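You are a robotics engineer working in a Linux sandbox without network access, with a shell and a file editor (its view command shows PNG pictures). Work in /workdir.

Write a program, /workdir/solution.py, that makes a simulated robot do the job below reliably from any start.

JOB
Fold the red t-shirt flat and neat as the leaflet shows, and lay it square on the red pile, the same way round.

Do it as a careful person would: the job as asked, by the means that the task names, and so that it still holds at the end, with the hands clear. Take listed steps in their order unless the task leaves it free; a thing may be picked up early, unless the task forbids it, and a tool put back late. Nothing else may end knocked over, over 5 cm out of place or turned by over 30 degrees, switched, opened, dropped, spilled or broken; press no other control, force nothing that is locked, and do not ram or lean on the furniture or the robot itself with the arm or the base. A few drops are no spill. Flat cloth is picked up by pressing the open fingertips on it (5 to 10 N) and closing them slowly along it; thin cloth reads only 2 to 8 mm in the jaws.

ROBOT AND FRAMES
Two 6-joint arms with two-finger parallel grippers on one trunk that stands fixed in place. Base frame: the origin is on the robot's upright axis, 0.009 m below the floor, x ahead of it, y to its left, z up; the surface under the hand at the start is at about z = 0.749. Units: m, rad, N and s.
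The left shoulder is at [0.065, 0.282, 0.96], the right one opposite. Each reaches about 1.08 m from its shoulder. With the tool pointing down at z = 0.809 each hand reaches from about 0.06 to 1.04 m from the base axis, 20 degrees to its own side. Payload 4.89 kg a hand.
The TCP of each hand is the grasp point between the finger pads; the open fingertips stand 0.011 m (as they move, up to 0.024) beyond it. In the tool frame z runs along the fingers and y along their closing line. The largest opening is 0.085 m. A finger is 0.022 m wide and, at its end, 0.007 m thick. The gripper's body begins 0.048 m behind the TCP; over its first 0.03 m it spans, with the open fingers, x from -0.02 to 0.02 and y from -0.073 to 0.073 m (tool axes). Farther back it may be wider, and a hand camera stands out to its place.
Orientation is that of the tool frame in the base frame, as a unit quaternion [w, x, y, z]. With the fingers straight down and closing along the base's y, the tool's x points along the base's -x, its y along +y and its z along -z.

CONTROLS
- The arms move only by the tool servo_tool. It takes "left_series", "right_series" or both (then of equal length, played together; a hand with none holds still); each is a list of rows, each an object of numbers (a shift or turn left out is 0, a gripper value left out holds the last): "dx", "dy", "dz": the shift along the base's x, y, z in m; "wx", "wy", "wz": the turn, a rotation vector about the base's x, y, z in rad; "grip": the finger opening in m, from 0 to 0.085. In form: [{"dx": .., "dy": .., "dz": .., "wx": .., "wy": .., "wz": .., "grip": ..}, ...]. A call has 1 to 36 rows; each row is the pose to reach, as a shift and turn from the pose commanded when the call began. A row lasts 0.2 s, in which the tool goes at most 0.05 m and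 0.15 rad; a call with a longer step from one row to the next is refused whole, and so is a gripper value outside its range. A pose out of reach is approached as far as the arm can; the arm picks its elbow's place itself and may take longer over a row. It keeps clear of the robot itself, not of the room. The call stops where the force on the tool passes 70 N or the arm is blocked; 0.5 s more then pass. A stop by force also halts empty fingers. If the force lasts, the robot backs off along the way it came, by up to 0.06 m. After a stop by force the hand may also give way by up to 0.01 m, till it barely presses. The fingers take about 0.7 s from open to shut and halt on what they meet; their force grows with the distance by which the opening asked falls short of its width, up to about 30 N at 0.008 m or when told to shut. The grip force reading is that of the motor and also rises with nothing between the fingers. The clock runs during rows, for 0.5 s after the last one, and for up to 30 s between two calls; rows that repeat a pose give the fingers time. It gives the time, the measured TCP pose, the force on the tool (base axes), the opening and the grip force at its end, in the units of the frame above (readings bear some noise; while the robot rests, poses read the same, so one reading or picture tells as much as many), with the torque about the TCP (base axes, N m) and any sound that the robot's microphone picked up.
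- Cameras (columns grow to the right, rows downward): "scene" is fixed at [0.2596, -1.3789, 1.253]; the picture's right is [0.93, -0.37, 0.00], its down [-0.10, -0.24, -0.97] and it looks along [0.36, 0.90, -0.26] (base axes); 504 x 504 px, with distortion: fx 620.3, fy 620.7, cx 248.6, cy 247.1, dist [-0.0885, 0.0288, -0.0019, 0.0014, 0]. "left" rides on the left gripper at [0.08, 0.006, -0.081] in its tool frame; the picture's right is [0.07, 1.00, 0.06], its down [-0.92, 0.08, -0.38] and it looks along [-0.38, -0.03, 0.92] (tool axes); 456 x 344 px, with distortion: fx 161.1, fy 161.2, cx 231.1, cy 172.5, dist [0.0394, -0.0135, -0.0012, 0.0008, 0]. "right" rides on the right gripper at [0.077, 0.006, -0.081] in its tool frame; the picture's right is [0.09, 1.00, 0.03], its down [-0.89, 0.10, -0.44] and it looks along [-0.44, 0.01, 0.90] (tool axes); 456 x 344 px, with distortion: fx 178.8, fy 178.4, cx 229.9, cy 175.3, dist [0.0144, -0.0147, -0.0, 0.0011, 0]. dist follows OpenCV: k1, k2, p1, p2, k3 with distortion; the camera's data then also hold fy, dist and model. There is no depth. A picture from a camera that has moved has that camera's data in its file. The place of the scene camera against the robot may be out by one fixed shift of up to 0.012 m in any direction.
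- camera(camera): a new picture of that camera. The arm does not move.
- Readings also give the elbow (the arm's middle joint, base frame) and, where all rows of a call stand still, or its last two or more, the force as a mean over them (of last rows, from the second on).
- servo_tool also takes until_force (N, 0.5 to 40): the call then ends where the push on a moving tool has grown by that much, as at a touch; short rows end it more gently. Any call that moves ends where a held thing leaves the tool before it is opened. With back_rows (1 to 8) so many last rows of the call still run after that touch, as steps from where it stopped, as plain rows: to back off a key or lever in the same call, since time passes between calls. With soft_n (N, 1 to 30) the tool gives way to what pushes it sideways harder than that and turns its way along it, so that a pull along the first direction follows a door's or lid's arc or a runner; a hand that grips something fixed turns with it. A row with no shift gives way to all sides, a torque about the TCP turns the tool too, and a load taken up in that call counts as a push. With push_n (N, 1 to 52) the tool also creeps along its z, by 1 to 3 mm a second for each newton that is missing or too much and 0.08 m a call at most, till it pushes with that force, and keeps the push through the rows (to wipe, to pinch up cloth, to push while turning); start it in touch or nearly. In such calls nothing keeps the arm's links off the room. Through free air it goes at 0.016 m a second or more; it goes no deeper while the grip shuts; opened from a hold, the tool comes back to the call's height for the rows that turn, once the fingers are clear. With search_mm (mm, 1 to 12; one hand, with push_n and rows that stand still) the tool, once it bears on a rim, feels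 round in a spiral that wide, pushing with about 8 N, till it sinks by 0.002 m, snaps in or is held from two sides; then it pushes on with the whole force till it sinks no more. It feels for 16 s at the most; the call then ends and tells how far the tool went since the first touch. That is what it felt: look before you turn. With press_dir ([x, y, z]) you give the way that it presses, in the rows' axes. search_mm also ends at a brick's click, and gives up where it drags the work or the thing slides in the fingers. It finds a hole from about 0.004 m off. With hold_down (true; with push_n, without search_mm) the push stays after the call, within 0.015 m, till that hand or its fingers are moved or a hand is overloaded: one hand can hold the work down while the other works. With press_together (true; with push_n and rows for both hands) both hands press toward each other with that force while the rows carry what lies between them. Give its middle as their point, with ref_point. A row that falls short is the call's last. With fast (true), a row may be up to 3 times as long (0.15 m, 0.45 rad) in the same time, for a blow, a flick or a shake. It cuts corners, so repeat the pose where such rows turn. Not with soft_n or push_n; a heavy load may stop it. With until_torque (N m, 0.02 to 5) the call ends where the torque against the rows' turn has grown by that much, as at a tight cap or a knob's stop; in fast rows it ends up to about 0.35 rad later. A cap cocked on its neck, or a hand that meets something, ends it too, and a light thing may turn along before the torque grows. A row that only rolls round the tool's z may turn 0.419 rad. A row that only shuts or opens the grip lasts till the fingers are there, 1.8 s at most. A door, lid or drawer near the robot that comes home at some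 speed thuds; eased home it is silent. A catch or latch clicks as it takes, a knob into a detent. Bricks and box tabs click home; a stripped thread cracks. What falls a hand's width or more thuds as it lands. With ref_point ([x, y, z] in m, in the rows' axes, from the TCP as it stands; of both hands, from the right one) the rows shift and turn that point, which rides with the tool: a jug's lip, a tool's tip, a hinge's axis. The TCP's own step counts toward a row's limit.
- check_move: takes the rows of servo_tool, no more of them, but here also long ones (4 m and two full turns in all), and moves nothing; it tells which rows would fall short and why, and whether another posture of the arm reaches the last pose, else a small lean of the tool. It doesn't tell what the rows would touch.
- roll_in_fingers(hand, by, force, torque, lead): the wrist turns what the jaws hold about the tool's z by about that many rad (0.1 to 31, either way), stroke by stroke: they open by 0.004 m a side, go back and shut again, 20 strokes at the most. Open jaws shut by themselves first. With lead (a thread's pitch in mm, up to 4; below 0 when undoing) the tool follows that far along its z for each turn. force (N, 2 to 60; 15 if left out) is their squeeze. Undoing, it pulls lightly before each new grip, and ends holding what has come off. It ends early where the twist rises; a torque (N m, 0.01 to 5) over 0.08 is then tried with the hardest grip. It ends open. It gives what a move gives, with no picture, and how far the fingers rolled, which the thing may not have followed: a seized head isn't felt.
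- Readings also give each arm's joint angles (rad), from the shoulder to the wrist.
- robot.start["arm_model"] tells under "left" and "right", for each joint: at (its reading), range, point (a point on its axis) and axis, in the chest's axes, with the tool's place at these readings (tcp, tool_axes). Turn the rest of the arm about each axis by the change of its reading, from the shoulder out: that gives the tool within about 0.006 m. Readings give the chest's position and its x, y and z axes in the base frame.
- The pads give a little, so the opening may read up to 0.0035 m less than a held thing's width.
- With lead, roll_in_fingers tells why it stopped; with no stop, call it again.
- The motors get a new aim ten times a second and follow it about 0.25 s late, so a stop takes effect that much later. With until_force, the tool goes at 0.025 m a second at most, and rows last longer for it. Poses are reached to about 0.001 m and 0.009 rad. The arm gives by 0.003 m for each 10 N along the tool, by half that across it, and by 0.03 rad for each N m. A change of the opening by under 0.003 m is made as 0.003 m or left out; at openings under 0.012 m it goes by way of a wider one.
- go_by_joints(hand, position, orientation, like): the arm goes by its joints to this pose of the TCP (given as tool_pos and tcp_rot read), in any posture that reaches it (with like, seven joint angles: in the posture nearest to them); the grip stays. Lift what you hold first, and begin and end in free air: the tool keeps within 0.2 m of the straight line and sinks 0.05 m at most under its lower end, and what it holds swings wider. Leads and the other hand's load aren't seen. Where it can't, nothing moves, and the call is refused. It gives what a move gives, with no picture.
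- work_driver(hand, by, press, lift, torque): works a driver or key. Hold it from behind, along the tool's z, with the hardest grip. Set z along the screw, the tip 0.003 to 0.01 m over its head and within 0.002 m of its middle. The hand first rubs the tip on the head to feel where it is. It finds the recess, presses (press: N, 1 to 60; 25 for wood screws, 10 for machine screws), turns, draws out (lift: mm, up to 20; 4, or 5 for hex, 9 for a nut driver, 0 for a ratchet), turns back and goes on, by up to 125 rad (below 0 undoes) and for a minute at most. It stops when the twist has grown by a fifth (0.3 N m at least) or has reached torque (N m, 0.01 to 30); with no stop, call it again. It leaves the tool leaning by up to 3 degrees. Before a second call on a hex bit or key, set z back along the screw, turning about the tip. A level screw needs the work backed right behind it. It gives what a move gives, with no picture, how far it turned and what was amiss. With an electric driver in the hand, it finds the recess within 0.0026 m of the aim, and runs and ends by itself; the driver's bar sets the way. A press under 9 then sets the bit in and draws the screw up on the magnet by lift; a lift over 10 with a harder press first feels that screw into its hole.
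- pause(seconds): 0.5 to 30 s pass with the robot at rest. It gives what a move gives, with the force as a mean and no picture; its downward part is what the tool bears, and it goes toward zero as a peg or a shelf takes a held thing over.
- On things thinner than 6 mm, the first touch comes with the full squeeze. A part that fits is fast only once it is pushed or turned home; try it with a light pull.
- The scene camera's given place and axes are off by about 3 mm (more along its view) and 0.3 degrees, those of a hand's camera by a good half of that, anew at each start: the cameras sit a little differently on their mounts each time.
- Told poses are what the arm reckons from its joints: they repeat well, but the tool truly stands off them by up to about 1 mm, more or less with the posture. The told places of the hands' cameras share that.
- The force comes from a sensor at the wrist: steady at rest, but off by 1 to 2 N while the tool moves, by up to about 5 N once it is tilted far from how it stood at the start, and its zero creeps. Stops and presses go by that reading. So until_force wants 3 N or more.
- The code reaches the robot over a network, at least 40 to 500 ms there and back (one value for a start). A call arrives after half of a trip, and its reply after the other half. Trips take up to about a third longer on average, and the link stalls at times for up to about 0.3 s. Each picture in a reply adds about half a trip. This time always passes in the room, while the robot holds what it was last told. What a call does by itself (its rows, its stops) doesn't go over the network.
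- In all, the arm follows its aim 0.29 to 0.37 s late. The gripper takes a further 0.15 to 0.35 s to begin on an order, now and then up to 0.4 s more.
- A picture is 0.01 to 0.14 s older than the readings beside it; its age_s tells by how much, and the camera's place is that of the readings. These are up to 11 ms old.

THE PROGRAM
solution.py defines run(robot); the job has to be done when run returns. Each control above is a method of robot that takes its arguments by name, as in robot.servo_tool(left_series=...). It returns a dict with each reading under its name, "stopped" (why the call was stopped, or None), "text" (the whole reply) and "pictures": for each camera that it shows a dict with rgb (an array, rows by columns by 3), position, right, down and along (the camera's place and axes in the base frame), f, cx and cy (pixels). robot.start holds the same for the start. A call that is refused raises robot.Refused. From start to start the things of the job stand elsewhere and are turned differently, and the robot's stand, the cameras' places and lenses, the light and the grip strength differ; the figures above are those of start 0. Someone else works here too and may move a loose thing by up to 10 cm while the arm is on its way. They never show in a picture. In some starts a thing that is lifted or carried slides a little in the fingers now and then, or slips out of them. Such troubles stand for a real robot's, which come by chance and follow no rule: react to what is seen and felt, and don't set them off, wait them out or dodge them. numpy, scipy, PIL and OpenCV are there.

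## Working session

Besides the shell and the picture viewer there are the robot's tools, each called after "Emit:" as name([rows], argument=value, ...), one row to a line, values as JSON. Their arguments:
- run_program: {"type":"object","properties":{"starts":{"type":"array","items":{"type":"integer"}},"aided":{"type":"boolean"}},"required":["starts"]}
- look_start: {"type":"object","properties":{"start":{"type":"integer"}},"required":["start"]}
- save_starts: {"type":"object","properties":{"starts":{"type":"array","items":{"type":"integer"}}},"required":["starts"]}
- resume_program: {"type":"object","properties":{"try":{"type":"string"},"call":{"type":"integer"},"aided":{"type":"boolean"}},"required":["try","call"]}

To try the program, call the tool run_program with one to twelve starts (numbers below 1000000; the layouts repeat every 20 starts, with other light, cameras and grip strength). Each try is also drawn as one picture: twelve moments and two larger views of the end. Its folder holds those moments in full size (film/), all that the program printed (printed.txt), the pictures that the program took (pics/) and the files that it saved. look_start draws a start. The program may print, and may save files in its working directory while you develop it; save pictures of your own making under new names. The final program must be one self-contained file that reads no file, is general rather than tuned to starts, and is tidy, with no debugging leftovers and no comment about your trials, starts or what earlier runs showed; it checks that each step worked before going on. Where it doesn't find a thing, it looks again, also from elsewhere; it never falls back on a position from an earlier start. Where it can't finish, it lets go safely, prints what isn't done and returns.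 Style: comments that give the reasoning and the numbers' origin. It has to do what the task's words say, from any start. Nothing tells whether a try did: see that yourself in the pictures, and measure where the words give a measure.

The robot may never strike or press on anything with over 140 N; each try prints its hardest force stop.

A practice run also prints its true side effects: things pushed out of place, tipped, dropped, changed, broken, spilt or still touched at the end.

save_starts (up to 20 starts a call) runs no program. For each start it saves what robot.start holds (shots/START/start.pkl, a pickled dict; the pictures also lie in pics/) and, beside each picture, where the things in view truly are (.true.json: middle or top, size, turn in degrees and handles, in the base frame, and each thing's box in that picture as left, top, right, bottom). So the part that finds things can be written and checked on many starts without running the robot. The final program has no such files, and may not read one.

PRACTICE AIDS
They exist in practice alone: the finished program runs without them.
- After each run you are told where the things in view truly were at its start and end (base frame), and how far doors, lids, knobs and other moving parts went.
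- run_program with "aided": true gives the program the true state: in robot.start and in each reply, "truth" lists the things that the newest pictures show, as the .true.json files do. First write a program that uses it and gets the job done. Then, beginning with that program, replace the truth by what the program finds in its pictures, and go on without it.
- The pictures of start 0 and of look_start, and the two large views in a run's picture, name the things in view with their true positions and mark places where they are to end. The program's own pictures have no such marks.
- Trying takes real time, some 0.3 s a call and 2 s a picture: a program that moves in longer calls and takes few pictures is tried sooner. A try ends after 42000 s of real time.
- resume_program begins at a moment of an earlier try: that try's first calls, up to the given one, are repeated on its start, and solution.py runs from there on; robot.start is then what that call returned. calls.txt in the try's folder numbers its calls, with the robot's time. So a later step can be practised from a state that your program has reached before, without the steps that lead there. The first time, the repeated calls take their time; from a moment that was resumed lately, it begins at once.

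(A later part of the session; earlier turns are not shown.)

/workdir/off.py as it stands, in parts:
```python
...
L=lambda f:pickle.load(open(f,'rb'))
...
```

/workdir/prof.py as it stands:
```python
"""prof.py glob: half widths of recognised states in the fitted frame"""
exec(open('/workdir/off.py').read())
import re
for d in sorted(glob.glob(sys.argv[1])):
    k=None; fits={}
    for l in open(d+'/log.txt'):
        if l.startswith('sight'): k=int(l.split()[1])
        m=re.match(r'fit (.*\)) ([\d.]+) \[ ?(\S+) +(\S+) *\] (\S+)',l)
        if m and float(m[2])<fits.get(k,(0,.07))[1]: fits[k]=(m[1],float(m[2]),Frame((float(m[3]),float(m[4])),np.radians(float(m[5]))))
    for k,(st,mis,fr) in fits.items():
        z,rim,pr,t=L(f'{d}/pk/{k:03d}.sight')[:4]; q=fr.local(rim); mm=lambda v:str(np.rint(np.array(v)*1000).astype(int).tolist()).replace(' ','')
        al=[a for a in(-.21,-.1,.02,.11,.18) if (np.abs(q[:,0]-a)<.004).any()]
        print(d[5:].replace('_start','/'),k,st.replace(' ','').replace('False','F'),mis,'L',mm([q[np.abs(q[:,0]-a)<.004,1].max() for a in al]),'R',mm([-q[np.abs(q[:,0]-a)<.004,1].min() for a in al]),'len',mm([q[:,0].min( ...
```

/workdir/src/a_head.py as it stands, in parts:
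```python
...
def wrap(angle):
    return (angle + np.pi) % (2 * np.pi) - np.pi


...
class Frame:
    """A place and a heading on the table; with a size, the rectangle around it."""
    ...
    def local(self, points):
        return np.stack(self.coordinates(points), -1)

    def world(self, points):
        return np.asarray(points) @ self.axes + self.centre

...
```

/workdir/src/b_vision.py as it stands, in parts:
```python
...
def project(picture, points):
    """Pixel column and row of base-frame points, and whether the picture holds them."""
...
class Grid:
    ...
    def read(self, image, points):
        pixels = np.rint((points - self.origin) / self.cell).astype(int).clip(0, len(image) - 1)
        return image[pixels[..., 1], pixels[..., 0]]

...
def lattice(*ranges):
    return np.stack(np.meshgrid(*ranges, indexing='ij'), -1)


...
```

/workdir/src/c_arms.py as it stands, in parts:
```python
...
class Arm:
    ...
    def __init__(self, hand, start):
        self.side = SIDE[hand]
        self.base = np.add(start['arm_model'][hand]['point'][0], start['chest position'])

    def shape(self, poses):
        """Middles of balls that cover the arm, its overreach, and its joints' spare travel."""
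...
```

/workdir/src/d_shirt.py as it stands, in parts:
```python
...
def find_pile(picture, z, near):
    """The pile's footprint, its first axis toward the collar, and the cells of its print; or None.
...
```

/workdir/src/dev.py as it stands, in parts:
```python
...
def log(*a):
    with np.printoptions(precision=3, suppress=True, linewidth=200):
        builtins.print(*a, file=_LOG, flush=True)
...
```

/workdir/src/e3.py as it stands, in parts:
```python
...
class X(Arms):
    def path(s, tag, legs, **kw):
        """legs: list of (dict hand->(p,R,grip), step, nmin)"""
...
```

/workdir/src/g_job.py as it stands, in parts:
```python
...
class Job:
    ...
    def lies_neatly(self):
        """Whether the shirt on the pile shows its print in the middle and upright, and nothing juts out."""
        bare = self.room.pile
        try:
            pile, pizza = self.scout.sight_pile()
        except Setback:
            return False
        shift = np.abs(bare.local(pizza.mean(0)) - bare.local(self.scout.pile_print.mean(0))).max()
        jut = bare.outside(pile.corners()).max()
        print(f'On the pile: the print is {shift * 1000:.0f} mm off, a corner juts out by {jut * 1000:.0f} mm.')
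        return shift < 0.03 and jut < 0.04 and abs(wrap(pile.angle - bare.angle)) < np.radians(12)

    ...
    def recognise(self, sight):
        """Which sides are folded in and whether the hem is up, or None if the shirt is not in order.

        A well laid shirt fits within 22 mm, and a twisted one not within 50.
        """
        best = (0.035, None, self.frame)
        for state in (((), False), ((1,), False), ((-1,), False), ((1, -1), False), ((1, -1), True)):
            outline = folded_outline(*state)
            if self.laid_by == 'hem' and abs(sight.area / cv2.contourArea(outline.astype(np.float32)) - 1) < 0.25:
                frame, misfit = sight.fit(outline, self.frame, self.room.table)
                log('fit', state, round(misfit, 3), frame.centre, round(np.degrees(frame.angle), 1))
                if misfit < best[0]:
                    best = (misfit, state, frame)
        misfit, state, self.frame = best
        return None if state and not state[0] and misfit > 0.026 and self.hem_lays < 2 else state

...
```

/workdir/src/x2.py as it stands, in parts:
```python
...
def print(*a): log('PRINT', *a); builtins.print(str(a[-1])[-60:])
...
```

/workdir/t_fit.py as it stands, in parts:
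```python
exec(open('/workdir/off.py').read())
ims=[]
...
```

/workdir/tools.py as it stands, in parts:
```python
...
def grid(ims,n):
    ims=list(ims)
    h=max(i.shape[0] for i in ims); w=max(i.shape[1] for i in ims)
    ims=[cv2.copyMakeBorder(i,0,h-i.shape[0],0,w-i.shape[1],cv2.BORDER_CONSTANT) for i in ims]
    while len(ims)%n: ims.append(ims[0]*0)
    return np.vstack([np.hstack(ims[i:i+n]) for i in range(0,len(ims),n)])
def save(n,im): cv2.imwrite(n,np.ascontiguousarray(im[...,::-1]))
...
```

View /workdir/runs/028_start207/film.png

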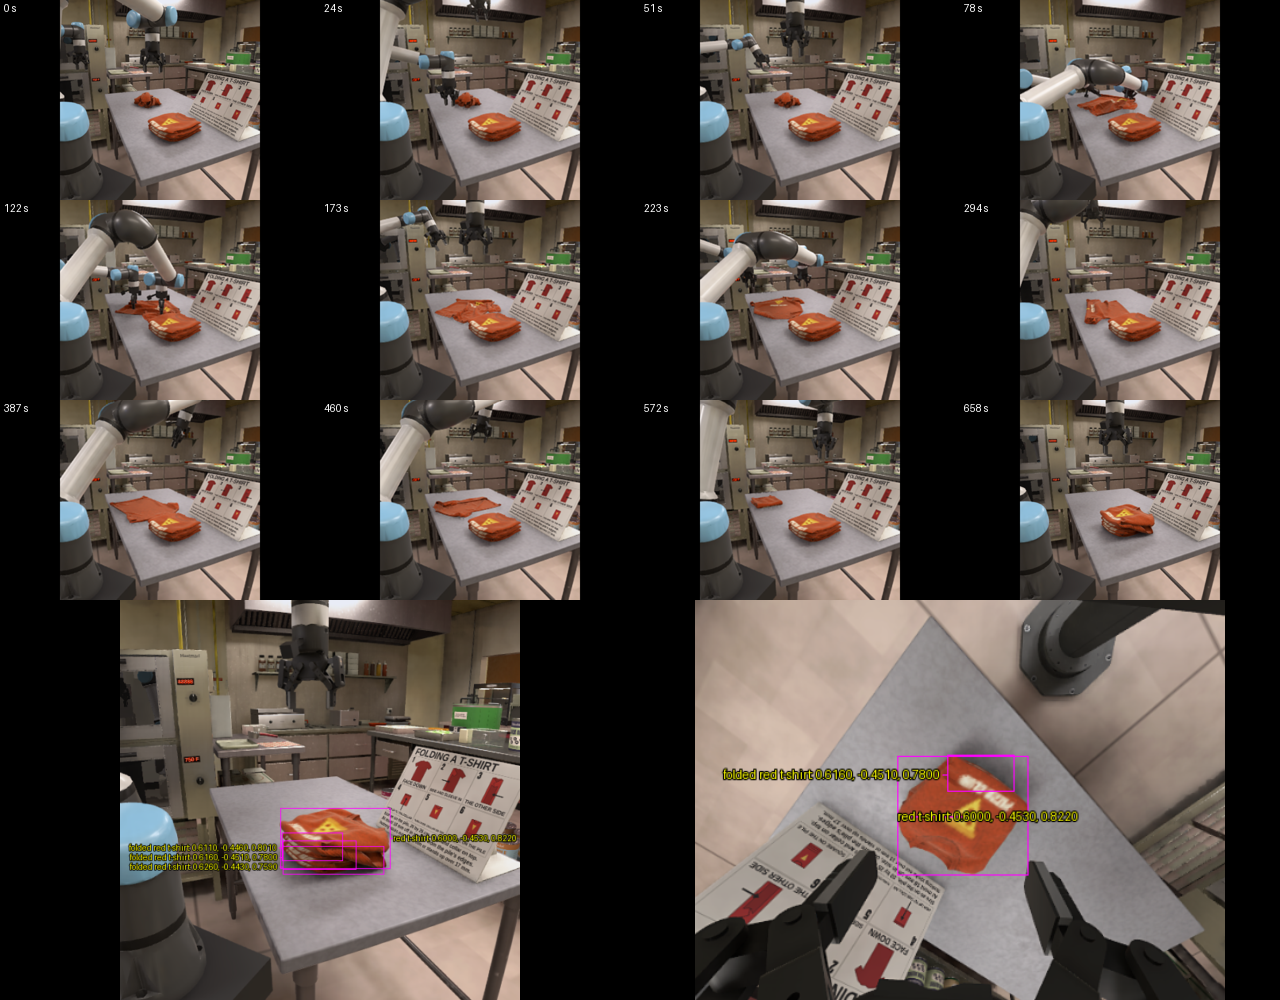

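```bash
cd /workdir && cat > hemc.py <<'E'
"""hem corners before/after the transfer"""
exec(open('/workdir/off.py').read())
import re,ast
for d in sorted(sum((glob.glob(g) for g in sys.argv[1:]),[])):
    if not os.path.exists(d+'/log.txt'): continue
    first=fr=T=before=None; carried_=False
    for l in open(d+'/log.txt'):
        m=re.match(r'fit (.*\)) ([\d.]+) \[ ?(\S+) +(\S+) *\] (\S+)',l)
        if m and float(m[2])<.036:
            if m[1] in('((1,), False)','((-1,), False)'): first=m[1][2:4]
            if 'True' in m[1]: fr=Frame((float(m[3]),float(m[4])),np.radians(float(m[5]))); before=T
        m=re.match(r'#\d+ +truth (\[\[.*\]\]) (\[.*\]) (\S+)',l)
        if m: T=np.array(ast.literal_eval(m[1])+[ast.literal_eval(m[2])])
        m=re.match(r'pile \d+ \[ ?(\S+) +(\S+) *\] (\S+)',l)
        if m: P=Frame((float(m[1]),float(m[2])),np.radians(float(m[3])))
        if 'On the pile' in l and fr:
            mm=lambda v:str(np.rint(np.array(v)*1000).astype(int).tolist()).replace(' ','')
            b=fr.local(before)*[1,-1]-[.122,0]; a=P.local(T)
            print(d[5:].replace('_start','/'),'first',first,'turn',round(np.degrees(wrap(P.angle-fr.angle-np.pi))),'from',mm(P.local(fr.centre)),'hem',mm(b[:2]),'->',mm(a[:2]),'cuff',mm(b[2:4]),'->',mm(a[2:4]),'neck',mm(b[4]),mm(a[4]),re.findall(r'\d+',l))
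E
python3 hemc.py 'runs/02[5-8]*'; grep -h push_pile_back runs/02[78]*/log.txt | grep -v '>>' | grep -v '+1\.[0-9]\]' | cut -c1-130; cat src/x3.py src/x4.py | head -70
```

```text
027/300 first -1 turn 82 from [-173,455] hem [[92,1],[108,-37]] -> [[103,36],[92,-62]] cuff [[10,-1],[-7,-21]] -> [[47,-2],[43,-14]] neck [103,-6] [119,-1] ['16', '17']
027/304 first 1, turn 72 from [259,427] hem [[86,7],[104,-12]] -> [[79,29],[91,-51]] cuff [[13,45],[-4,10]] -> [[40,29],[9,11]] neck [108,-4] [119,-3] ['13', '10']
027/305 first -1 turn -18 from [-226,525] hem [[110,-3],[107,-35]] -> [[103,39],[106,-65]] cuff [[18,38],[11,-32]] -> [[44,22],[42,-22]] neck [102,0] [118,-7] ['8', '14']
027/309 first -1 turn -87 from [-130,431] hem [[109,4],[117,-27]] -> [[111,35],[111,-75]] cuff [[-3,-64],[-3,45]] -> [[25,-77],[23,43]] neck [98,3] [115,3] ['10', '13']
027/314 first -1 turn 8 from [-24,538] hem [[96,2],[104,-14]] -> [[94,39],[68,-64]] cuff [[-26,6],[15,7]] -> [[13,-3],[37,4]] neck [103,-7] [108,-8] ['8', '18']
028/207 first -1 turn 100 from [8,271] hem [[95,11],[109,-21]] -> [[109,40],[66,-144]] cuff [[0,5],[43,9]] -> [[44,-52],[53,-7]] neck [110,-10] [119,-17] ['11', '25']
028/223 first -1 turn -83 from [70,478] hem [[114,14],[106,-40]] -> [[91,37],[96,-78]] cuff [[10,25],[26,-37]] -> [[36,3],[44,-35]] neck [108,2] [117,14] ['13', '19']
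028/28 first -1 turn -77 from [107,416] hem [[111,29],[110,-15]] -> [[116,59],[108,-59]] cuff [[-49,-46],[3,-21]] -> [[-24,-53],[40,-25]] neck [103,4] [116,0] ['9', '15']
028/38 first -1 turn 83 from [-38,302] hem [[93,8],[109,-39]] -> [[93,27],[82,-75]] cuff [[29,20],[32,-6]] -> [[50,-5],[36,0]] neck [110,7] [119,-12] ['8', '27']
028/7 first -1 turn -41 from [122,378] hem [[100,20],[98,-30]] -> [[87,24],[83,-80]] cuff [[-14,23],[-34,5]] -> [[12,15],[-11,7]] neck [113,-11] [120,-8] ['17', '18']
#180 [1746 t=405.2 +4.5] push_pile_back l:[0.573 -0.354 0.76] F[0.1 1.7 1.1] w0.0851 g0.5 
#185 [1768 t=422.1 +3.6] push_pile_back r:[0.721 -0.314 0.76] F[3.1 4.0 3.6] w0.0851 g1.1 
#190 [1783 t=434.6 +3.1] push_pile_back r:[0.728 -0.318 0.759] F[1.6 2.1 0.9] w0.0851 g0.7 
#195 [1799 t=446.6 +3.1] push_pile_back r:[0.73 -0.317 0.758] F[2.4 2.8 -0.4] w0.0851 g0.8 
#200 [1812 t=458.7 +2.9] push_pile_back r:[0.724 -0.316 0.757] F[2.7 1.8 -0.6] w0.0851 g0.5 
#252 [2457 t=640.6 +5.2] push_pile_back r:[0.663 -0.347 0.775] F[5.4 7.9 12.1] w0.0863 g4.1 
#147 [1519 t=361.0 +4.8] push_pile_back r:[0.69 -0.406 0.769] F[-2.3 5.6 5.5] w0.0856 g1.9 
#152 [1545 t=377.1 +3.5] push_pile_back r:[0.636 -0.534 0.767] F[-4.5 1.8 4.2] w0.0852 g0.8 
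#145 [1414 t=338.2 +4.2] push_pile_back l:[0.731 -0.353 0.769] F[-0.5 4.5 5.0] w0.0855 g1.0 
#150 [1447 t=356.7 +3.6] push_pile_back r:[0.703 -0.471 0.767] F[-2.4 -1.4 2.5] w0.0853 g0.8 
#146 [1549 t=356.8 +5.1] push_pile_back r:[0.741 -0.374 0.765] F[-0.3 5.3 8.4] w0.0865 g1.4 
#151 [1580 t=370.1 +3.9] push_pile_back r:[0.67 -0.467 0.762] F[-3.4 0.0 3.1] w0.0851 g0.1 
#158 [1604 t=384.5 +3.1] push_pile_back r:[0.818 -0.424 0.764] F[0.0 4.3 6.0] w0.0851 g0.5 
#159 [1607 t=386.9 +2.4] push_pile_back r:[0.828 -0.394 0.874] F[-1.2 1.8 2.3] w0.0851 g0.1 
#175 [1788 t=452.5 +5.1] push_pile_back r:[0.594 -0.428 0.761] F[1.3 6.2 11.0] w0.086 g0.6 
#180 [1812 t=465.0 +3.3] push_pile_back r:[0.576 -0.46 0.76] F[2.0 2.6 7.3] w0.0865 g2.4 
def run(robot):
    robot=Spy(robot); room=Room(); hands=Hands(robot,room)
    R=pickle.load(open('/workdir/rooms.pkl','rb'))[START]; z=R['z']
    for name,rows,w in pickle.load(open(f'/workdir/mk/m_start{START}/rec.pkl','rb')):
        if 'sight_pile' in name or ('look' in name and robot.n): 
            continue
        rows={h:v.copy() for h,v in rows.items()}
        for v in rows.values(): v[:,2]=np.maximum(v[:,2],z+0.15)
        try:
            if name.startswith('go'): hands.go({h:v[-1] for h,v in rows.items()})
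            else: hands.follow(rows,0.09)
        except Setback as e: log('FAIL',name,e,hands.reply['text'][-300:].replace('\n','|')); print(name,e)
    hands.go({h:hands.arms[h].home for h in HANDS})
    p=pose_at((R['heap'][0][0]-.05,R['heap'][0][1]+.3),z+.012,(0,1),(.4,0)); hands.go({'left':p},.044)
    for k in range(3): hands.play({'left':np.array([hands.pose['left']]*3)},push_n=7,press_dir=[0,0,-1])
    shut, moved = np.array([[0, 0, 1, 2, 3, 4, 5, 5], [0, 0, 0, 1, 2, 3, 4, 5]]) / 5
    hands.play({'left':hands.pose['left']+np.outer(moved,[0,.022,0,0,0,0])},.044*(1-shut),push_n=7,press_dir=[0,0,-1])
    hands.follow({'left':[raised(p,.1)]})

def series_of(hands, rows):
    out = {}
    for hand, poses in rows.items():
        poses = np.vstack([hands.pose[hand], poses]); rotation = rotation_of(poses)
        tcp = poses[:, :3] - TCP_TO_TIP * rotation[:, :, 2]
        steps = np.c_[tcp[1:] - tcp[0], Rotation.from_matrix(rotation[1:] @ rotation[0].T).as_rotvec()]
        out[hand + '_series'] = [dict(zip(('dx', 'dy', 'dz', 'wx', 'wy', 'wz'), s)) for s in steps.tolist()]
    return out
def run(robot):
    hands = Hands(robot, Room()); rng = np.random.default_rng(START); A = hands.arms; res = []; t0 = time.time()
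    hands.play({h: np.array([hands.pose[h]] * 2) for h in HANDS}, 0.044 if START % 2 else 0.003)
    def rp(xy, z, hand):
        out = xy - A[hand].base[:2]
        return np.r_[xy, z, angle_of(out) + rng.uniform(-2.2, 2.2), rng.uniform(0, .9) * heading(rng.uniform(0, 7))]
    while time.time() - t0 < 100:
        kind = rng.choice(['pair', 'pair', 'pair', 'reach', 'near'])
        if kind == 'pair':
            c = np.array([rng.uniform(.3, .9), rng.uniform(-.5, .35)]); z = rng.choice([.76, .8, 1., 1.25]); d = heading(np.pi / 2 + rng.uniform(-1.5, 1.5))
            P = {h: rp(c + SIDE[h] * d * .03, z, h) for h in HANDS}
            s = np.arange(.3, 0, -.004); R = {h: P[h] + np.outer(s * SIDE[h], np.r_[d, 0, 0, 0, 0]) for h in HANDS}
            sh = {h: A[h].shape(R[h]) for h in HANDS}; g = gap_between(sh['left'][0], sh['right'][0])
            if g[0] < .08 or g[-1] > -.02: continue
            k = np.argmax(g < .08); R = {h: R[h][k:k + 31] for h in HANDS}
            if any((sh[h][1][k:k + 31] > 0).any() or (sh[h][2][k:k + 31] < 0).any() for h in HANDS): continue
        else:
            h = 'left'; a = rng.uniform(-1.45, .2); z = rng.choice([.76, .83, 1.05, 1.25]); P = rp(A[h].base[:2] + .6 * heading(a), z, h)
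            if kind == 'reach':
                P[4:] = rng.uniform(0, 1.4) * heading(a + rng.uniform(-.7, .7)); R = P + np.outer(np.arange(0, .6, .003), np.r_[heading(a), 0, 0, 0, 0])
                k = np.argmax(A[h].shape(R)[1] > -.04); R = {h: R[k:k + 31]}
            else:
                P = rp(np.array([.5, rng.uniform(-.3, .4)]), z, h); R = {h: P - np.outer(np.arange(31) * .013, [1, 0, 0, 0, 0, 0])}
            if A[h].shape(R[h][0])[2] < 0 or A[h].shape(R[h][0])[1] > 0: continue
            R['right'] = np.tile(np.r_[.45, -.6, 1.1, 0, 0, 0], (len(R[h]), 1))
        R = {h: np.vstack([np.linspace(hands.pose[h], R[h][0], 7)[1:-1], R[h]]) for h in HANDS}
        if gap_between(*[A[h].shape(R[h][:6])[0] for h in HANDS]).min() < .06: continue
        try: r = robot.check_move(**series_of(hands, R))
        except robot.Refused as e: r = {'text': 'REFUSED ' + str(e)}
        res.append((kind, R, {k: v for k, v in r.items() if k != 'pictures'}))
    pickle.dump(res, open('cal.pkl', 'wb')); print(len(res))
```

```bash
cd /workdir && python3 sights.py 8 0.38 0.0034 'runs/028_start19/pk/*.sight' 'runs/028_start207/pk/*.sight' 'runs/028_start7/pk/*.sight'
```

```text
(no output)
```

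View /workdir/v/a.png

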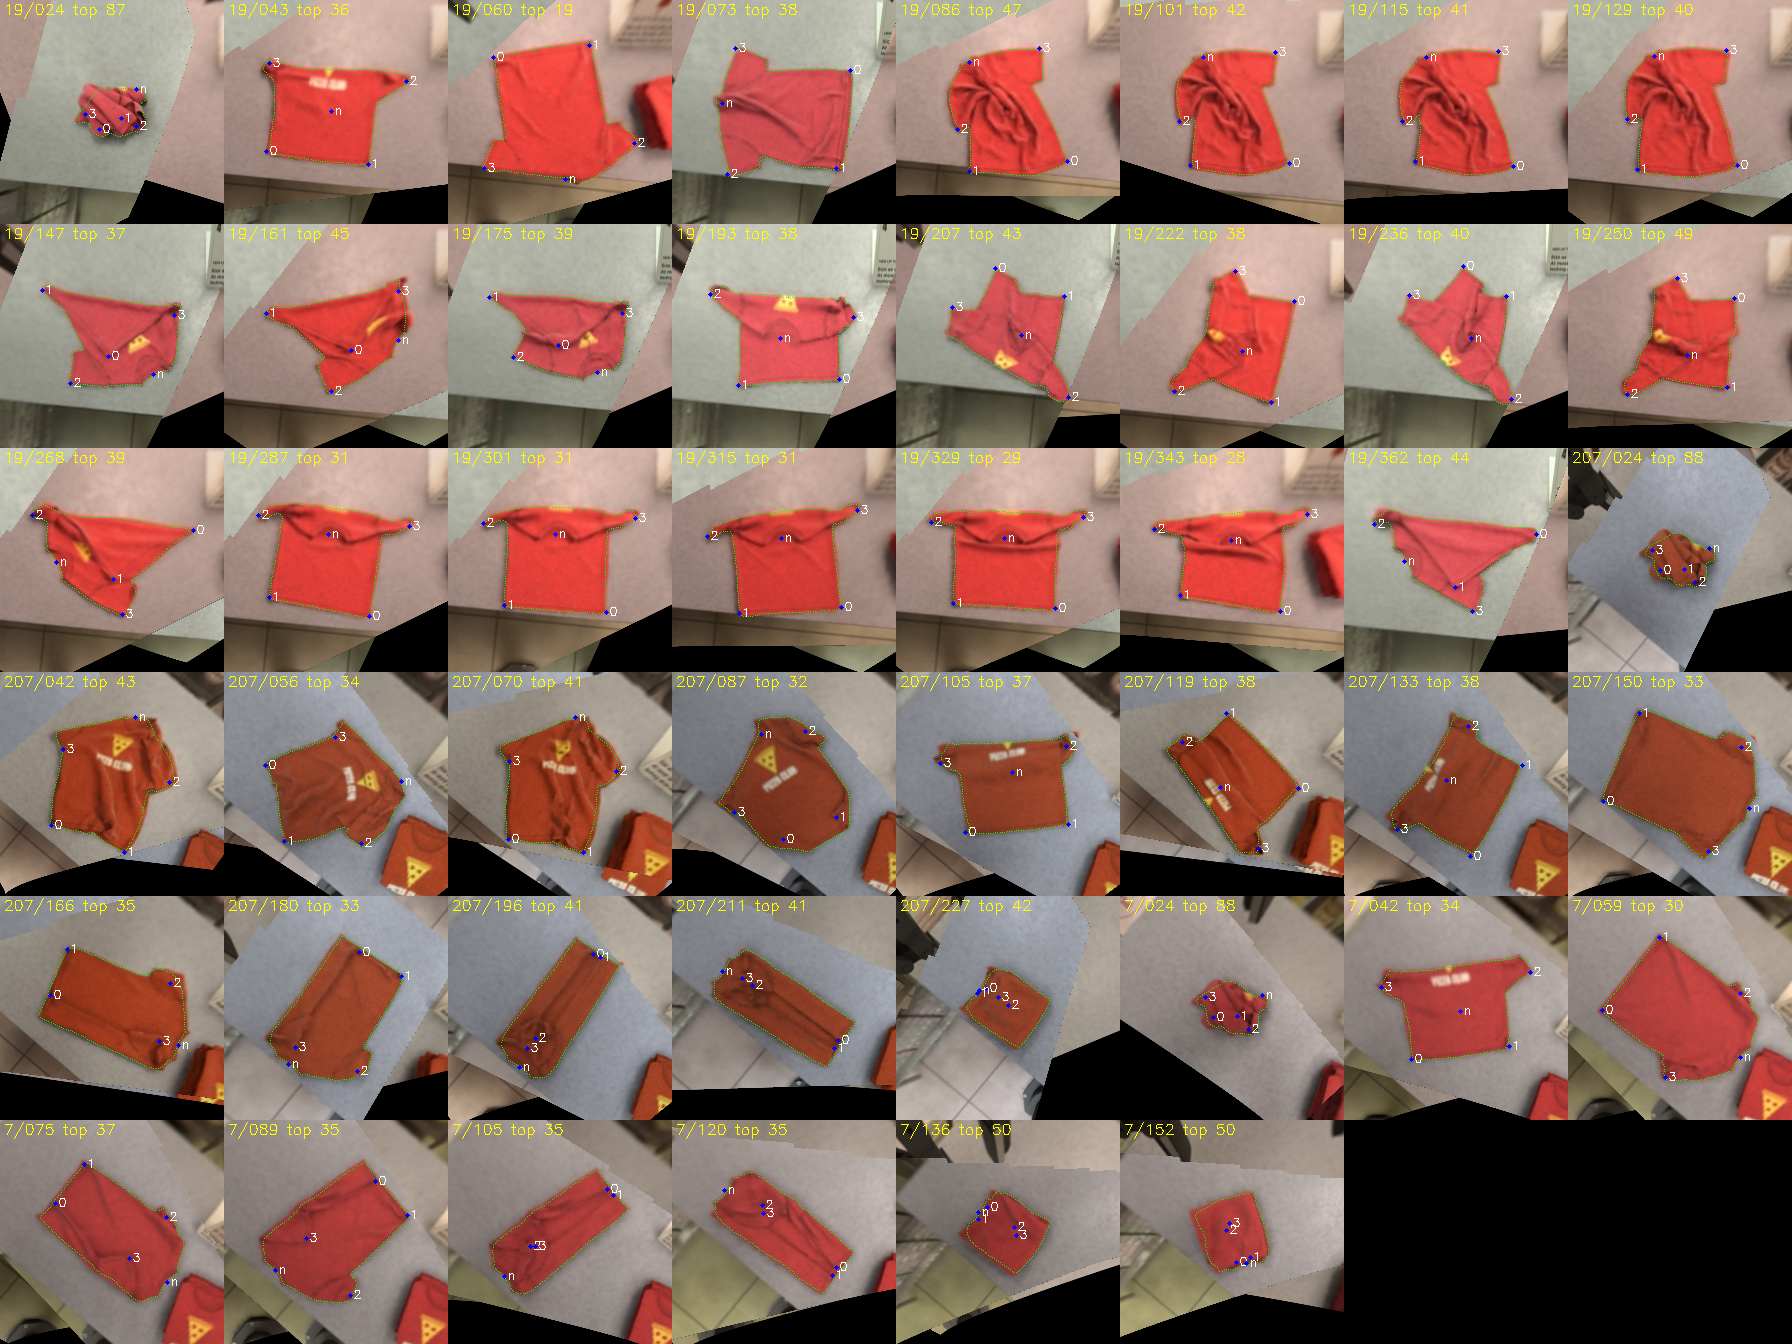

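```bash
cd /workdir && cat ends.py | head -30; python3 prof.py 'runs/02[78]*' | grep '((1,-1),F)' | cut -c1-230; cat > edges.py <<'E'
"""views from above the side edges, in the true pile frame"""
exec(open('/workdir/off.py').read())
rows=[]
for f in sorted(sum((glob.glob(g) for g in sys.argv[1:]),[])):
    pics,c,z,T=L(f); P=[t for t in T if t['name'].startswith('folded')]
    r=find_pile(pics[0],z+.02,c); P=max(P,key=lambda t:t['centre'][2]) if P else None
    F=Frame(P['centre'][:2],np.radians(P['yaw']+90)) if P else r[0]
    g=np.arange(.16,-.16,-.001); q=F.world(lattice(g,g)); halves=[]
    for side in (1,-1):
        p=max(pics,key=lambda p:side*F.local(np.array(p['position']))[1]); u,v,_=project(p,np.dstack([q,np.full(q.shape[:2],z+.012)]))
        im=cv2.remap(p['rgb'],u.astype('f4'),v.astype('f4'),cv2.INTER_CUBIC); halves.append(im[:,:160] if side>0 else im[:,160:])
    im=np.hstack(halves).copy(); cv2.rectangle(im,(160-107,160-122),(160+107,160+122),(255,255,255)); cv2.putText(im,f[5:-4].replace('_start','/'),(3,14),0,.5,(255,255,0)); rows.append(im)
tools.save('v/a.png',tools.grid(rows,5))
E
python3 edges.py 'runs/02[78]*/end.mvs'
```

```text
"""ends.py 'glob of .mvs' : colour + height in the true pile frame"""
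import sys; A=sys.argv[1:]; sys.argv=sys.argv[:1]; __name__='x'
exec(open('/workdir/mvs.py').read())
ims=[]
for g in A:
  for f in sorted(glob.glob(g)):
    T=L(f)[3]; p=max((t for t in T if t['name'].startswith('folded')),key=lambda t:t['centre'][2]); fr=Frame(p['centre'][:2],np.radians(p['yaw']+90))
    ims.append(render(f,fr)); t=[t for t in T if t['name']=='red t-shirt'][0]; print('    own',(fr.local(np.array(t['own_corners']+[t['neck']]))*1000).round().astype(int).tolist(),'ztop err',round(1000*(L(f)[2]-p['foot_top_z'][1])))
tools.save('v/a.png',tools.grid(ims,min(len(ims),6)))
027/300 91 ((1,-1),F) 0.006 L [85,94,98,104,108] R [88,91,99,103,109] len [-245,244] own [[-222,7],[-228,26],[142,-5],[127,15],[239,-4]] top 36
027/304 91 ((1,-1),F) 0.012 L [80,90,96,100,101] R [81,91,89,98,106] len [-246,245] own [[-230,-3],[-224,0],[138,-45],[116,-16],[235,2]] top 34
027/305 112 ((1,-1),F) 0.013 L [86,92,97,101,103] R [85,92,99,101,104] len [-241,242] own [[-223,8],[-224,19],[146,-36],[142,32],[235,4]] top 35
027/305 126 ((1,-1),F) 0.015 L [85,93,97,102,103] R [86,94,99,102,104] len [-240,241] own [[-223,7],[-223,17],[146,-39],[143,31],[234,3]] top 35
027/305 140 ((1,-1),F) 0.014 L [86,95,98,103,104] R [84,94,99,101,104] len [-242,240] own [[-222,9],[-222,18],[147,-39],[144,31],[236,3]] top 35
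027/306 187 ((1,-1),F) 0.018 L [85,92,96,102,104] R [86,90,95,98,108] len [-245,243] own [[-227,-9],[-227,-4],[86,70],[59,-70],[228,-17]] top 40
027/306 200 ((1,-1),F) 0.018 L [82,90,96,100,102] R [86,88,94,101,114] len [-242,234] own [[-223,-10],[-222,-6],[89,74],[57,-70],[226,-19]] top 38
027/309 91 ((1,-1),F) 0.01 L [84,89,93,100,102] R [86,89,92,95,104] len [-240,237] own [[-234,-17],[-232,31],[124,63],[124,-52],[227,-5]] top 39
027/309 104 ((1,-1),F) 0.009 L [87,90,96,101,103] R [86,90,94,98,106] len [-238,239] own [[-230,-13],[-229,33],[128,68],[127,-49],[229,-1]] top 30
027/314 161 ((1,-1),F) 0.011 L [82,90,95,100,101] R [78,90,97,99,105] len [-245,241] own [[-221,2],[-231,18],[104,-4],[144,-9],[238,6]] top 45
027/314 175 ((1,-1),F) 0.013 L [79,90,95,97,99] R [81,90,97,98,105] len [-245,242] own [[-219,1],[-230,17],[105,-5],[146,-8],[238,6]] top 37
028/207 196 ((1,-1),F) 0.017 L [87,92,97,99,103] R [86,90,97,101,102] len [-245,239] own [[-224,-9],[-227,16],[124,-7],[167,-11],[235,5]] top 41
028/207 211 ((1,-1),F) 0.014 L [91,99,99,100,102] R [91,93,100,100,101] len [-240,239] own [[-224,-9],[-225,21],[124,-7],[167,-8],[237,9]] top 41
028/223 91 ((1,-1),F) 0.009 L [84,93,92,103,106] R [87,93,96,101,107] len [-251,243] own [[-231,-4],[-228,33],[131,-25],[145,32],[224,1]] top 31
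028/223 106 ((1,-1),F) 0.01 L [84,92,91,103,106] R [87,92,96,104,109] len [-242,239] own [[-223,2],[-219,39],[138,-23],[151,39],[234,1]] top 30
028/28 91 ((1,-1),F) 0.013 L [84,92,96,99,106] R [85,91,97,98,111] len [-249,231] own [[-224,4],[-227,25],[68,49],[131,22],[219,3]] top 36
028/28 105 ((1,-1),F) 0.013 L [86,92,96,102,107] R [88,91,98,102,114] len [-246,245] own [[-223,3],[-228,22],[68,48],[130,21],[234,-5]] top 37
028/38 91 ((1,-1),F) 0.012 L [86,88,89,96] R [88,91,94,96] len [-248,171] own [[-227,1],[-236,18],[156,-18],[153,7],[141,-5]] top 39
028/38 106 ((1,-1),F) 0.01 L [91,95,99,107,112] R [90,95,99,102,105] len [-241,241] own [[-223,1],[-231,20],[158,-17],[157,9],[236,1]] top 39
028/7 105 ((1,-1),F) 0.018 L [91,93,99,101,102] R [85,95,105,101,102] len [-244,239] own [[-228,-8],[-232,20],[100,-17],[83,-7],[231,9]] top 35
028/7 120 ((1,-1),F) 0.016 L [91,93,99,103,102] R [87,97,107,100,101] len [-240,237] own [[-221,-9],[-226,21],[104,-24],[86,-7],[237,11]] top 35
```

View /workdir/v/a.png

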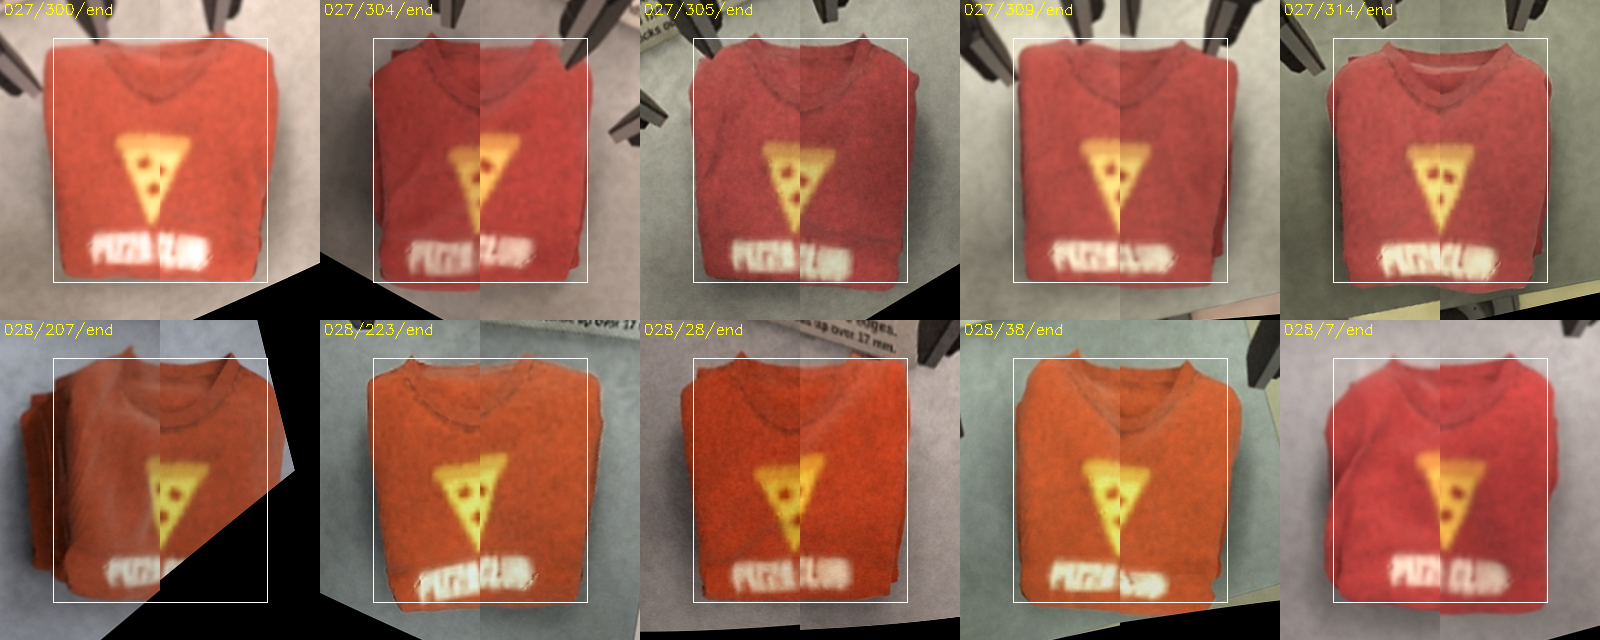

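```bash
cd /workdir && ls runs | tr '\n' ' '; ls runs/028_start7; cat src/e3.py | cut -c1-200 | head -90; cat src/e4.py src/x5.py src/x6.py | cut -c1-200
```

```text
002_start0 003_start1 003_start10 003_start12 003_start13 003_start16 003_start18 003_start19 003_start2 003_start4 003_start6 003_start7 003_start8 008_start102 008_start2 008_start222 008_start42 008_start62 008_start82 009_start62 010_start82 011_start1 011_start10 011_start19 011_start2 011_start4 011_start7 012_start1 012_start2 012_start8 013_start122 013_start22 013_start24 013_start28 013_start32 013_start36 014_start1 014_start2 015_start1 015_start13 015_start19 015_start4 015_start6 015_start8 016_start122 017_start122 018_start122 019_start122 020_start122 021_start122 022_start122 023_start122 024_start122 025_start200 025_start203 025_start205 025_start208 025_start210 025_start212 027_start300 027_start304 027_start305 027_start306 027_start309 027_start314 028_start19 028_start207 028_start223 028_start28 028_start38 028_start7 calls.txt
end.mvs
film
film.png
log.txt
pics
pk
printed.txt
room.pkl
solution.py
def ext(w): return 0.024-(0.057-np.sqrt(0.057**2-(w/2-0.0063)**2))
def unit(v): v=np.asarray(v,float); return v/np.linalg.norm(v)
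def yaw_for(close_dir, near=0):
    y=np.degrees(np.arctan2(close_dir[1],close_dir[0]))-90
    return (y-near+90)%180-90+near
class X(Arms):
    def path(s, tag, legs, **kw):
        """legs: list of (dict hand->(p,R,grip), step, nmin)"""
        hands=sorted({h for l in legs for h in l[0]})
        cur={h:(s.p[h],s.R[h]) for h in hands}; out={h:[] for h in hands}
        for goals,step,n in legs:
            G={}
            for h in hands:
                p,R,g=(list(goals.get(h,()))+[None]*3)[:3]
                p=cur[h][0] if p is None else np.array(p,float); R=cur[h][1] if R is None else R
                w=Rot.from_matrix(R@cur[h][1].T).as_rotvec()
                n=max(n,int(np.ceil(np.linalg.norm(p-cur[h][0])/step)),int(np.ceil(np.linalg.norm(w)/(0.4 if kw.get('fast') else 0.14))))
                G[h]=p,R,w,g
            for h,(p,R,w,g) in G.items():
                out[h]+=[(cur[h][0]+(p-cur[h][0])*k/n,Rot.from_rotvec(w*k/n).as_matrix()@cur[h][1],g) for k in range(1,n+1)]
                cur[h]=p,R
        return s.play(out,tag,**kw)
    def pinch(s, spec, w=0.04, push=True):
        z=s.zt
        s.path('above',[({h:([*p[:2],max(z+0.1,s.p[h][2]-0.1)],R,w) for h,(p,R) in spec.items()},0.12,2),({h:([*p[:2],z+0.05],R,w) for h,(p,R) in spec.items()},0.1,2),({h:([*p[:2],z+ext(w)+(0.003 if p
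        legs=[({h:(None,None,g) for h in spec},1,1) for g in (w*.66,w*.33,0)]
        if push: s.path('pinch',[({h:() for h in spec},1,2)]+legs,push_n=7)
        else: s.path('pinch',legs[-1:])
    def tr(s,*cams):
        s.look(*cams); return np.array(s.truth['own_corners']),np.array(s.truth['centre'])
    def stretch(s,x,z,yc,d0,d1):
        R=s.R
        for d in np.arange(d0,d1,0.025):
            s.move('stretch',left=([x,yc+d/2,z],),right=([x,yc-d/2,z],))
            f=(s.last['right_ft_force'][1]-s.last['left_ft_force'][1])/2
            if d==d0: f0=f
            if f-f0>1.5: break
        return d
def run(robot):
    import os
    A=X(robot); print(os.getcwd())
    key=round(float(robot.start['pictures']['scene']['position'][0]),2)
    V={0.13:0,0.01:1,0.11:2,-0.08:3,0.23:4}.get(key,5); builtins.print('variant',V)
    C,c=A.tr('left'); z0=C[0][2]
    A.move('pre',left=([0.5,0.35,z0+0.04],pose_R(),0.04))
    A.move('touch',left=([0.5,0.35,z0],),step=0.002,until_force=4)
    A.zt=zt=A.last['left_tool_pos'][2]-ext(0.04); print('zt',zt,'truth',z0)
    A.move('up',left=([0.5,0.35,z0+0.2],))
    def grasp_at(p,toward,inset,radial,near=0):
        d=unit((toward-p)[:2]); q=p[:2]+inset*d
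        return q,pose_R(yaw_for(d if radial else [-d[1],d[0]],near))
    yc=0.12
    def lay(d,x0,x1,H,yaw={'left':0,'right':0},fling=False):
        P=lambda x,z,l:{h:([x,yc+sg*d/2,z],pose_R(yaw[h],l,0)) for h,sg in (('left',1),('right',-1))}
        if fling: A.path('fling',[(P(0.40,zt+H,20),0.06,1),(P(x0,zt+H,35),0.14,1),(P(x0-0.2,zt+H-0.3,15),0.13,1),(P(x1+0.05,zt+0.07,0),0.08,1),(P(x1,zt+0.035,0),0.03,1)],fast=True)
        else: A.path('lay',[(P(x0,zt+H,35 if x0>.6 else 10),0.045,1),(P(x1-0.05*np.sign(x1-x0),zt+0.10,0 if x1<.6 else 20),0.045,1),(P(x1,zt+0.035,0 if x1<.6 else 20),0.03,1)])
        A.move('open',left=(None,None,0.04),right=(None,None,0.04))
        A.path('up',[({h:(A.p[h]+[0,0,0.1],) for h in A.p},0.05,1),({'left':([0.55,yc+0.15,zt+0.35],pose_R(),.085),'right':([0.55,yc-0.2,zt+0.35],pose_R(),.085)},0.12,1)],fast=True)
        return A.tr('left','right','scene')
    if V in (0,1,5):
        radial=V==0; push=V!=5
        A.pinch({'left':grasp_at(C[3],c,0.012 if radial else 0.022,radial)},push=push)
        A.path('lift',[({'left':(A.p['left']+[0,0,0.05],)},0.03,1),({'left':([0.55,0.0,zt+0.72],pose_R(0,40,-40))},0.09,1),({},1,3)],fast=True)
        A.tr('scene','left')
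        A.path('rope',[({'left':([0.55,0.45,zt+0.33],pose_R()),'right':([0.5,-0.08,zt+0.2],pose_R())},0.07,1)],fast=True)
        C,c=A.tr('right','scene'); k=np.argmin(C[:,1]); print('far corner',k)
        A.pinch({'right':grasp_at(C[k],c,0.012 if radial else 0.022,radial,45)},push=push)
        ya=0 if radial else 80
        A.path('lift2',[({'right':(A.p['right']+[0,0,0.05],)},0.03,1),({'left':([0.65,yc+0.26,zt+0.45],pose_R(-ya,15,0)),'right':([0.65,yc-0.26,zt+0.45],pose_R(ya,15,0))},0.09,1)],fast=True)
        d=A.stretch(0.65,zt+0.45,yc,0.53,0.75); A.tr('scene','left','right')
        lay(d-0.01,0.72,0.36,0.43,{'left':-ya,'right':ya})
    else:
        radial=V==3; push=V!=4
        A.pinch({'left':grasp_at(C[3],c,0.012 if radial else 0.022,radial)},push=push)
        A.path('drag',[({'left':(A.p['left']+[0,0,0.04],)},0.03,1),({'left':([0.52,0.42,zt+0.12],),'right':([0.5,-0.1,zt+0.2],pose_R())},0.06,1)],fast=True)
        C,c=A.tr('right','scene')
        A.pinch({'right':grasp_at(C[2],c,0.008 if radial else 0.015,radial,45)},push=push)
        ya=0 if radial else 80
        A.path('lift2',[({'right':(A.p['right']+[0,-0.04,0.03],)},0.03,1),({'left':([0.55,yc+0.21,zt+0.55],pose_R(-ya,20,0)),'right':([0.55,yc-0.21,zt+0.55],pose_R(ya,20,0))},0.09,1)],fast=True)
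        d=A.stretch(0.55,zt+0.55,yc,0.44,0.7); A.tr('scene','left','right')
        lay(d-0.015,0.78,0.33,0.54,{'left':-ya,'right':ya},fling=V==4)
def run(robot):
    import os
    builtins.print('WALL', time.time(), os.getcwd(), list(robot.start.keys())[-4:], list(robot.start['pictures']))
    A=Arms(robot)
    A.move('a',left=([0.62,0.05,1.0],pose_R(0,15,180)),right=([0.55,-0.55,1.02],pose_R(0,15,180))); A.look('left','right')
    A.move('a',left=([0.62,0.05,0.87],pose_R(0,10,180))); A.look('left')
    A.move('a',left=([0.57,-0.05,0.86],pose_R(0,0,180))); A.look('left')
    builtins.print('WALL', time.time())

def run(robot):
    R0 = pickle.load(open('/workdir/rooms.pkl', 'rb'))[START]; r = Room()
    r.z = R0['z']; r.table = Frame(*R0['table'], TABLE_SIZE); r.leaflet = Frame(*R0['leaflet'], LEAFLET_SIZE); r.pile = Frame(*R0['pile'], (.26, .24))
    hands = Hands(robot, r); rng = np.random.default_rng(START); A = hands.arms; res = []; t0 = time.time()
    def rp(xy, z, hand, toward):
        out = xy - A[hand].base[:2]
        return np.r_[xy, z, angle_of(out) + rng.uniform(-2.2, 2.2), rng.uniform(0, .8) * heading(rng.uniform(0, 7)) + toward * rng.uniform(0, .6)]
    while time.time() - t0 < 420:
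        c = np.array([rng.uniform(.3, .8), rng.uniform(-.55, .35)]); z = rng.choice([.88, .88, 1.05, 1.25]); d = heading(np.pi / 2 + rng.uniform(-1.7, 1.7))
        P = {h: rp(c + SIDE[h] * d * .05, z, h, -SIDE[h] * d) for h in HANDS}
        s = np.arange(.3, 0, -.005); R = {h: P[h] + np.outer(s * SIDE[h], np.r_[d, 0, 0, 0, 0]) for h in HANDS}
        sh = {h: A[h].shape(R[h]) for h in HANDS}; g = gap_between(sh['left'][0], sh['right'][0])
        if g[0] < .1 or g.min() > -.01: continue
        k = np.argmax(g < .09); e = np.argmax(g < max(-.03, g.min() + 1e-6)) + 1; R = {h: R[h][k:e][:36] for h in HANDS}
        if any((sh[h][1][k:e] > 0).any() or (sh[h][2][k:e] < 0).any() or (r.gap(sh[h][0][k:e]) < .02).any() or sh[h][0][k:e, :, 2].min() < .87 for h in HANDS): continue
        try: hands.go({h: R[h][0] for h in HANDS}, 0.03)
        except Setback as x:
            if 'no clear' in str(x):
                if hands.clearance({}) < 0.0 and len(res) and res[-1][0] == 'stuck': break
                continue
            res.append(('go', dict(hands.pose), hands.reply['text']))
            try: hands.go({h: hands.home(h) for h in HANDS})
            except Setback: pass
            continue
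        try: res.append(('touch' if hands.play(R, until_force=6) else 'free', dict(hands.pose), ''))
        except Setback: res.append(('stop', dict(hands.pose), hands.reply['text']))
        res[-1] += ({h: R[h][-1] for h in HANDS},)
        try: hands.follow({h: [R[h][0]] for h in HANDS})
        except Setback: pass
        pickle.dump(res, open('cal.pkl', 'wb'))
    print(len(res))

import glob
CFG = {}
exec(open('/workdir/cfg.py').read())
def load_job(robot):
    job = Job(Spy(robot)); R = pickle.load(open('/workdir/rooms.pkl', 'rb'))[ROOM]; r = job.room
    r.z = R['z']; r.table = Frame(*R['table'], TABLE_SIZE); r.leaflet = Frame(*R['leaflet'], LEAFLET_SIZE); r.pile = Frame(*R['pile'], (.23, .21)); r.pile_height = .06
    job.scout.shirt_at = np.array(FRAME[:2]); job.frame = Frame(FRAME[:2], np.radians(FRAME[2])); job.laid = True
    sight = job.scout.shirt_in([pickle.load(open(glob.glob(f'/workdir/{SRC}/pk/{n:03d}_*.pkl')[0], 'rb')) for n in PICS])[0]
    return job, sight
def run(robot):
    job, sight = load_job(robot)
    try: experiment(job, sight)
    except Setback as e:
        log('SETBACK', e); print('SETBACK', e)
        for c in ('scene', *HANDS): job.hands.robot.camera(camera=c)
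```

```bash
cd /workdir && cat cfg.py | cut -c1-220; for r in 016 017 018 019 020 021 022 023 024; do echo "== $r"; grep -h 'def lift_tracks' -A2 runs/${r}_start122/solution.py | sed -n 2p | cut -c1-160;  grep -E 'pinch|truth' runs/${r}_start122/log.txt | sed -E 's/ F\[[^]]*\]//g' | (head -1; tail -1) | cut -c1-170; done;  grep -h 'def lift_tracks' -A8 runs/013_start122/solution.py | cut -c1-170
```

```text
ROOM=122; SRC='runs/013_start122'; PICS=(119,121,123); FRAME=(0.55,0.143,181.6)
def nudge(job, spot, shift, force):
    hands=job.hands; z=job.room.z+job.room.pile_height; pile=job.room.pile
    pose=pose_at(pile.world(spot), z+0.06, pile.axes[1])
    hands.go({'right':raised(pose,0.02)},0.085)
    hands.follow({'right':[raised(pose,-0.062)]},0.02)
    hands.play({'right':np.array([hands.pose['right']]*6)},push_n=force,press_dir=[0,0,-1])
    hands.follow({'right':[hands.pose['right']+np.r_[np.array(shift)@pile.axes,0,0,0,0]]},0.01,push_n=force,press_dir=[0,0,-1])
    hands.follow({'right':[raised(hands.pose['right'],0.06)]}); hands.robot.camera(camera='scene')
def experiment(job, sight):
    hands=job.hands; cam=lambda *c:[hands.robot.camera(camera=x) for x in c]; room=job.room
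    pile=room.pile; room.pile=Frame(pile.world((-.05,.02)),pile.angle,pile.size)
    plan = job.pile_plan(sight); room.pile=pile
    log(hands.clearance({h:p[5:] for h,p in plan.items()}), *[t[5:] for t in plan.values()])
    if 'DRY' in globals(): return
    job.scout.still_there=lambda *a:True
    job.fingers.pinch(sight, plan, 4, CREASE_OPENING)
    hands.follow({hand: track[1:7] for hand, track in plan.items()})
    hands.follow({hand: track[7:] for hand, track in plan.items()}, [0.035]*3+[0.02])
    job.fingers.let_go(plan)
    mvs(job, room.pile.centre, room.z+.06, 'end')
    cam('scene')
    nudge(job,(-0.03,0.02),(0.05,-.02),5)
    mvs(job, room.pile.centre, room.z+.06, 'pat')
    cam('scene')
== 016
    """Peel the folded shirt off the table by the two corners of its last crease."""
#4 [76 t=304.2 +2.9] pinch l:[0.523 0.225 0.767] w0.0069 g17.1 r:[0.529 0.063 0.766] w0.0063 g19.1 
== 017
    """Peel the folded shirt off the table by the two corners of its last crease."""
#2   truth [[0.33, 0.173, 0.757], [0.328, 0.091, 0.742], [0.409, 0.165, 0.753], [0.424, 0.11, 0.75]] [0.317, 0.137, 0.737] 0.777 0.28
== 018
    """Peel the folded shirt off the table by the two corners of its last crease."""
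#4 [87 t=304.2 +2.8] pinch l:[0.523 0.224 0.767] w0.0069 g17.1 r:[0.528 0.064 0.766] w0.0069 g15.4 
== 019
    """Peel the folded shirt off the table by the two corners of its last crease."""
#4 [106 t=302.0 +2.8] pinch l:[0.524 0.222 0.769] w0.0069 g19.8 r:[0.529 0.066 0.767] w0.0069 g27.7 
== 020
    """Peel the folded shirt off the table by its last crease, where the fingers clamp the flaps too."""
#4 [77 t=302.3 +2.8] pinch l:[0.524 0.222 0.77] w0.0072 g26.8 r:[0.53 0.065 0.767] w0.0075 g17.7 
== 021
    """Peel the folded shirt off the table by its last crease, where the fingers clamp the flaps too."""
#4 [75 t=302.1 +2.9] pinch l:[0.524 0.223 0.768] w0.0069 g19.3 r:[0.529 0.066 0.767] w0.0075 g18.7 
== 022
    """Peel the folded shirt off the table by its last crease, where the fingers clamp the flaps too."""
#4 [123 t=303.1 +2.8] pinch l:[0.524 0.222 0.769] w0.0069 g19.5 r:[0.53 0.066 0.767] w0.0069 g26.4 
== 023
    """Peel the folded shirt off the table by its last crease, where the fingers clamp the flaps too."""
#4 [83 t=302.0 +2.8] pinch l:[0.524 0.222 0.769] w0.0069 g17.5 r:[0.529 0.066 0.767] w0.0072 g25.6 
== 024
    """Peel the folded shirt off the table by its last crease, where the fingers clamp the flaps too."""
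#4 [94 t=303.1 +2.8] pinch l:[0.524 0.222 0.769] w0.0069 g19.5 r:[0.53 0.066 0.767] w0.0069 g26.4 
def lift_tracks(frame, z, sight=None, offsets=(0,)):
    """Peel the folded shirt off the table by its last crease."""
    up = frame.axes[0]
    spots = [within_edges(sight, frame.world((BITE, offset)), -up) + 0.01 * up for offset in offsets]
    return [[pinch_pose(spot, z, up, 4, PINCH_OPENING + 0.01)]
            + [pose_at(spot + along * up, z + height, up) for along, height in ((0.04, 0.13), (0.14, 0.25))]
            for spot in spots]
```

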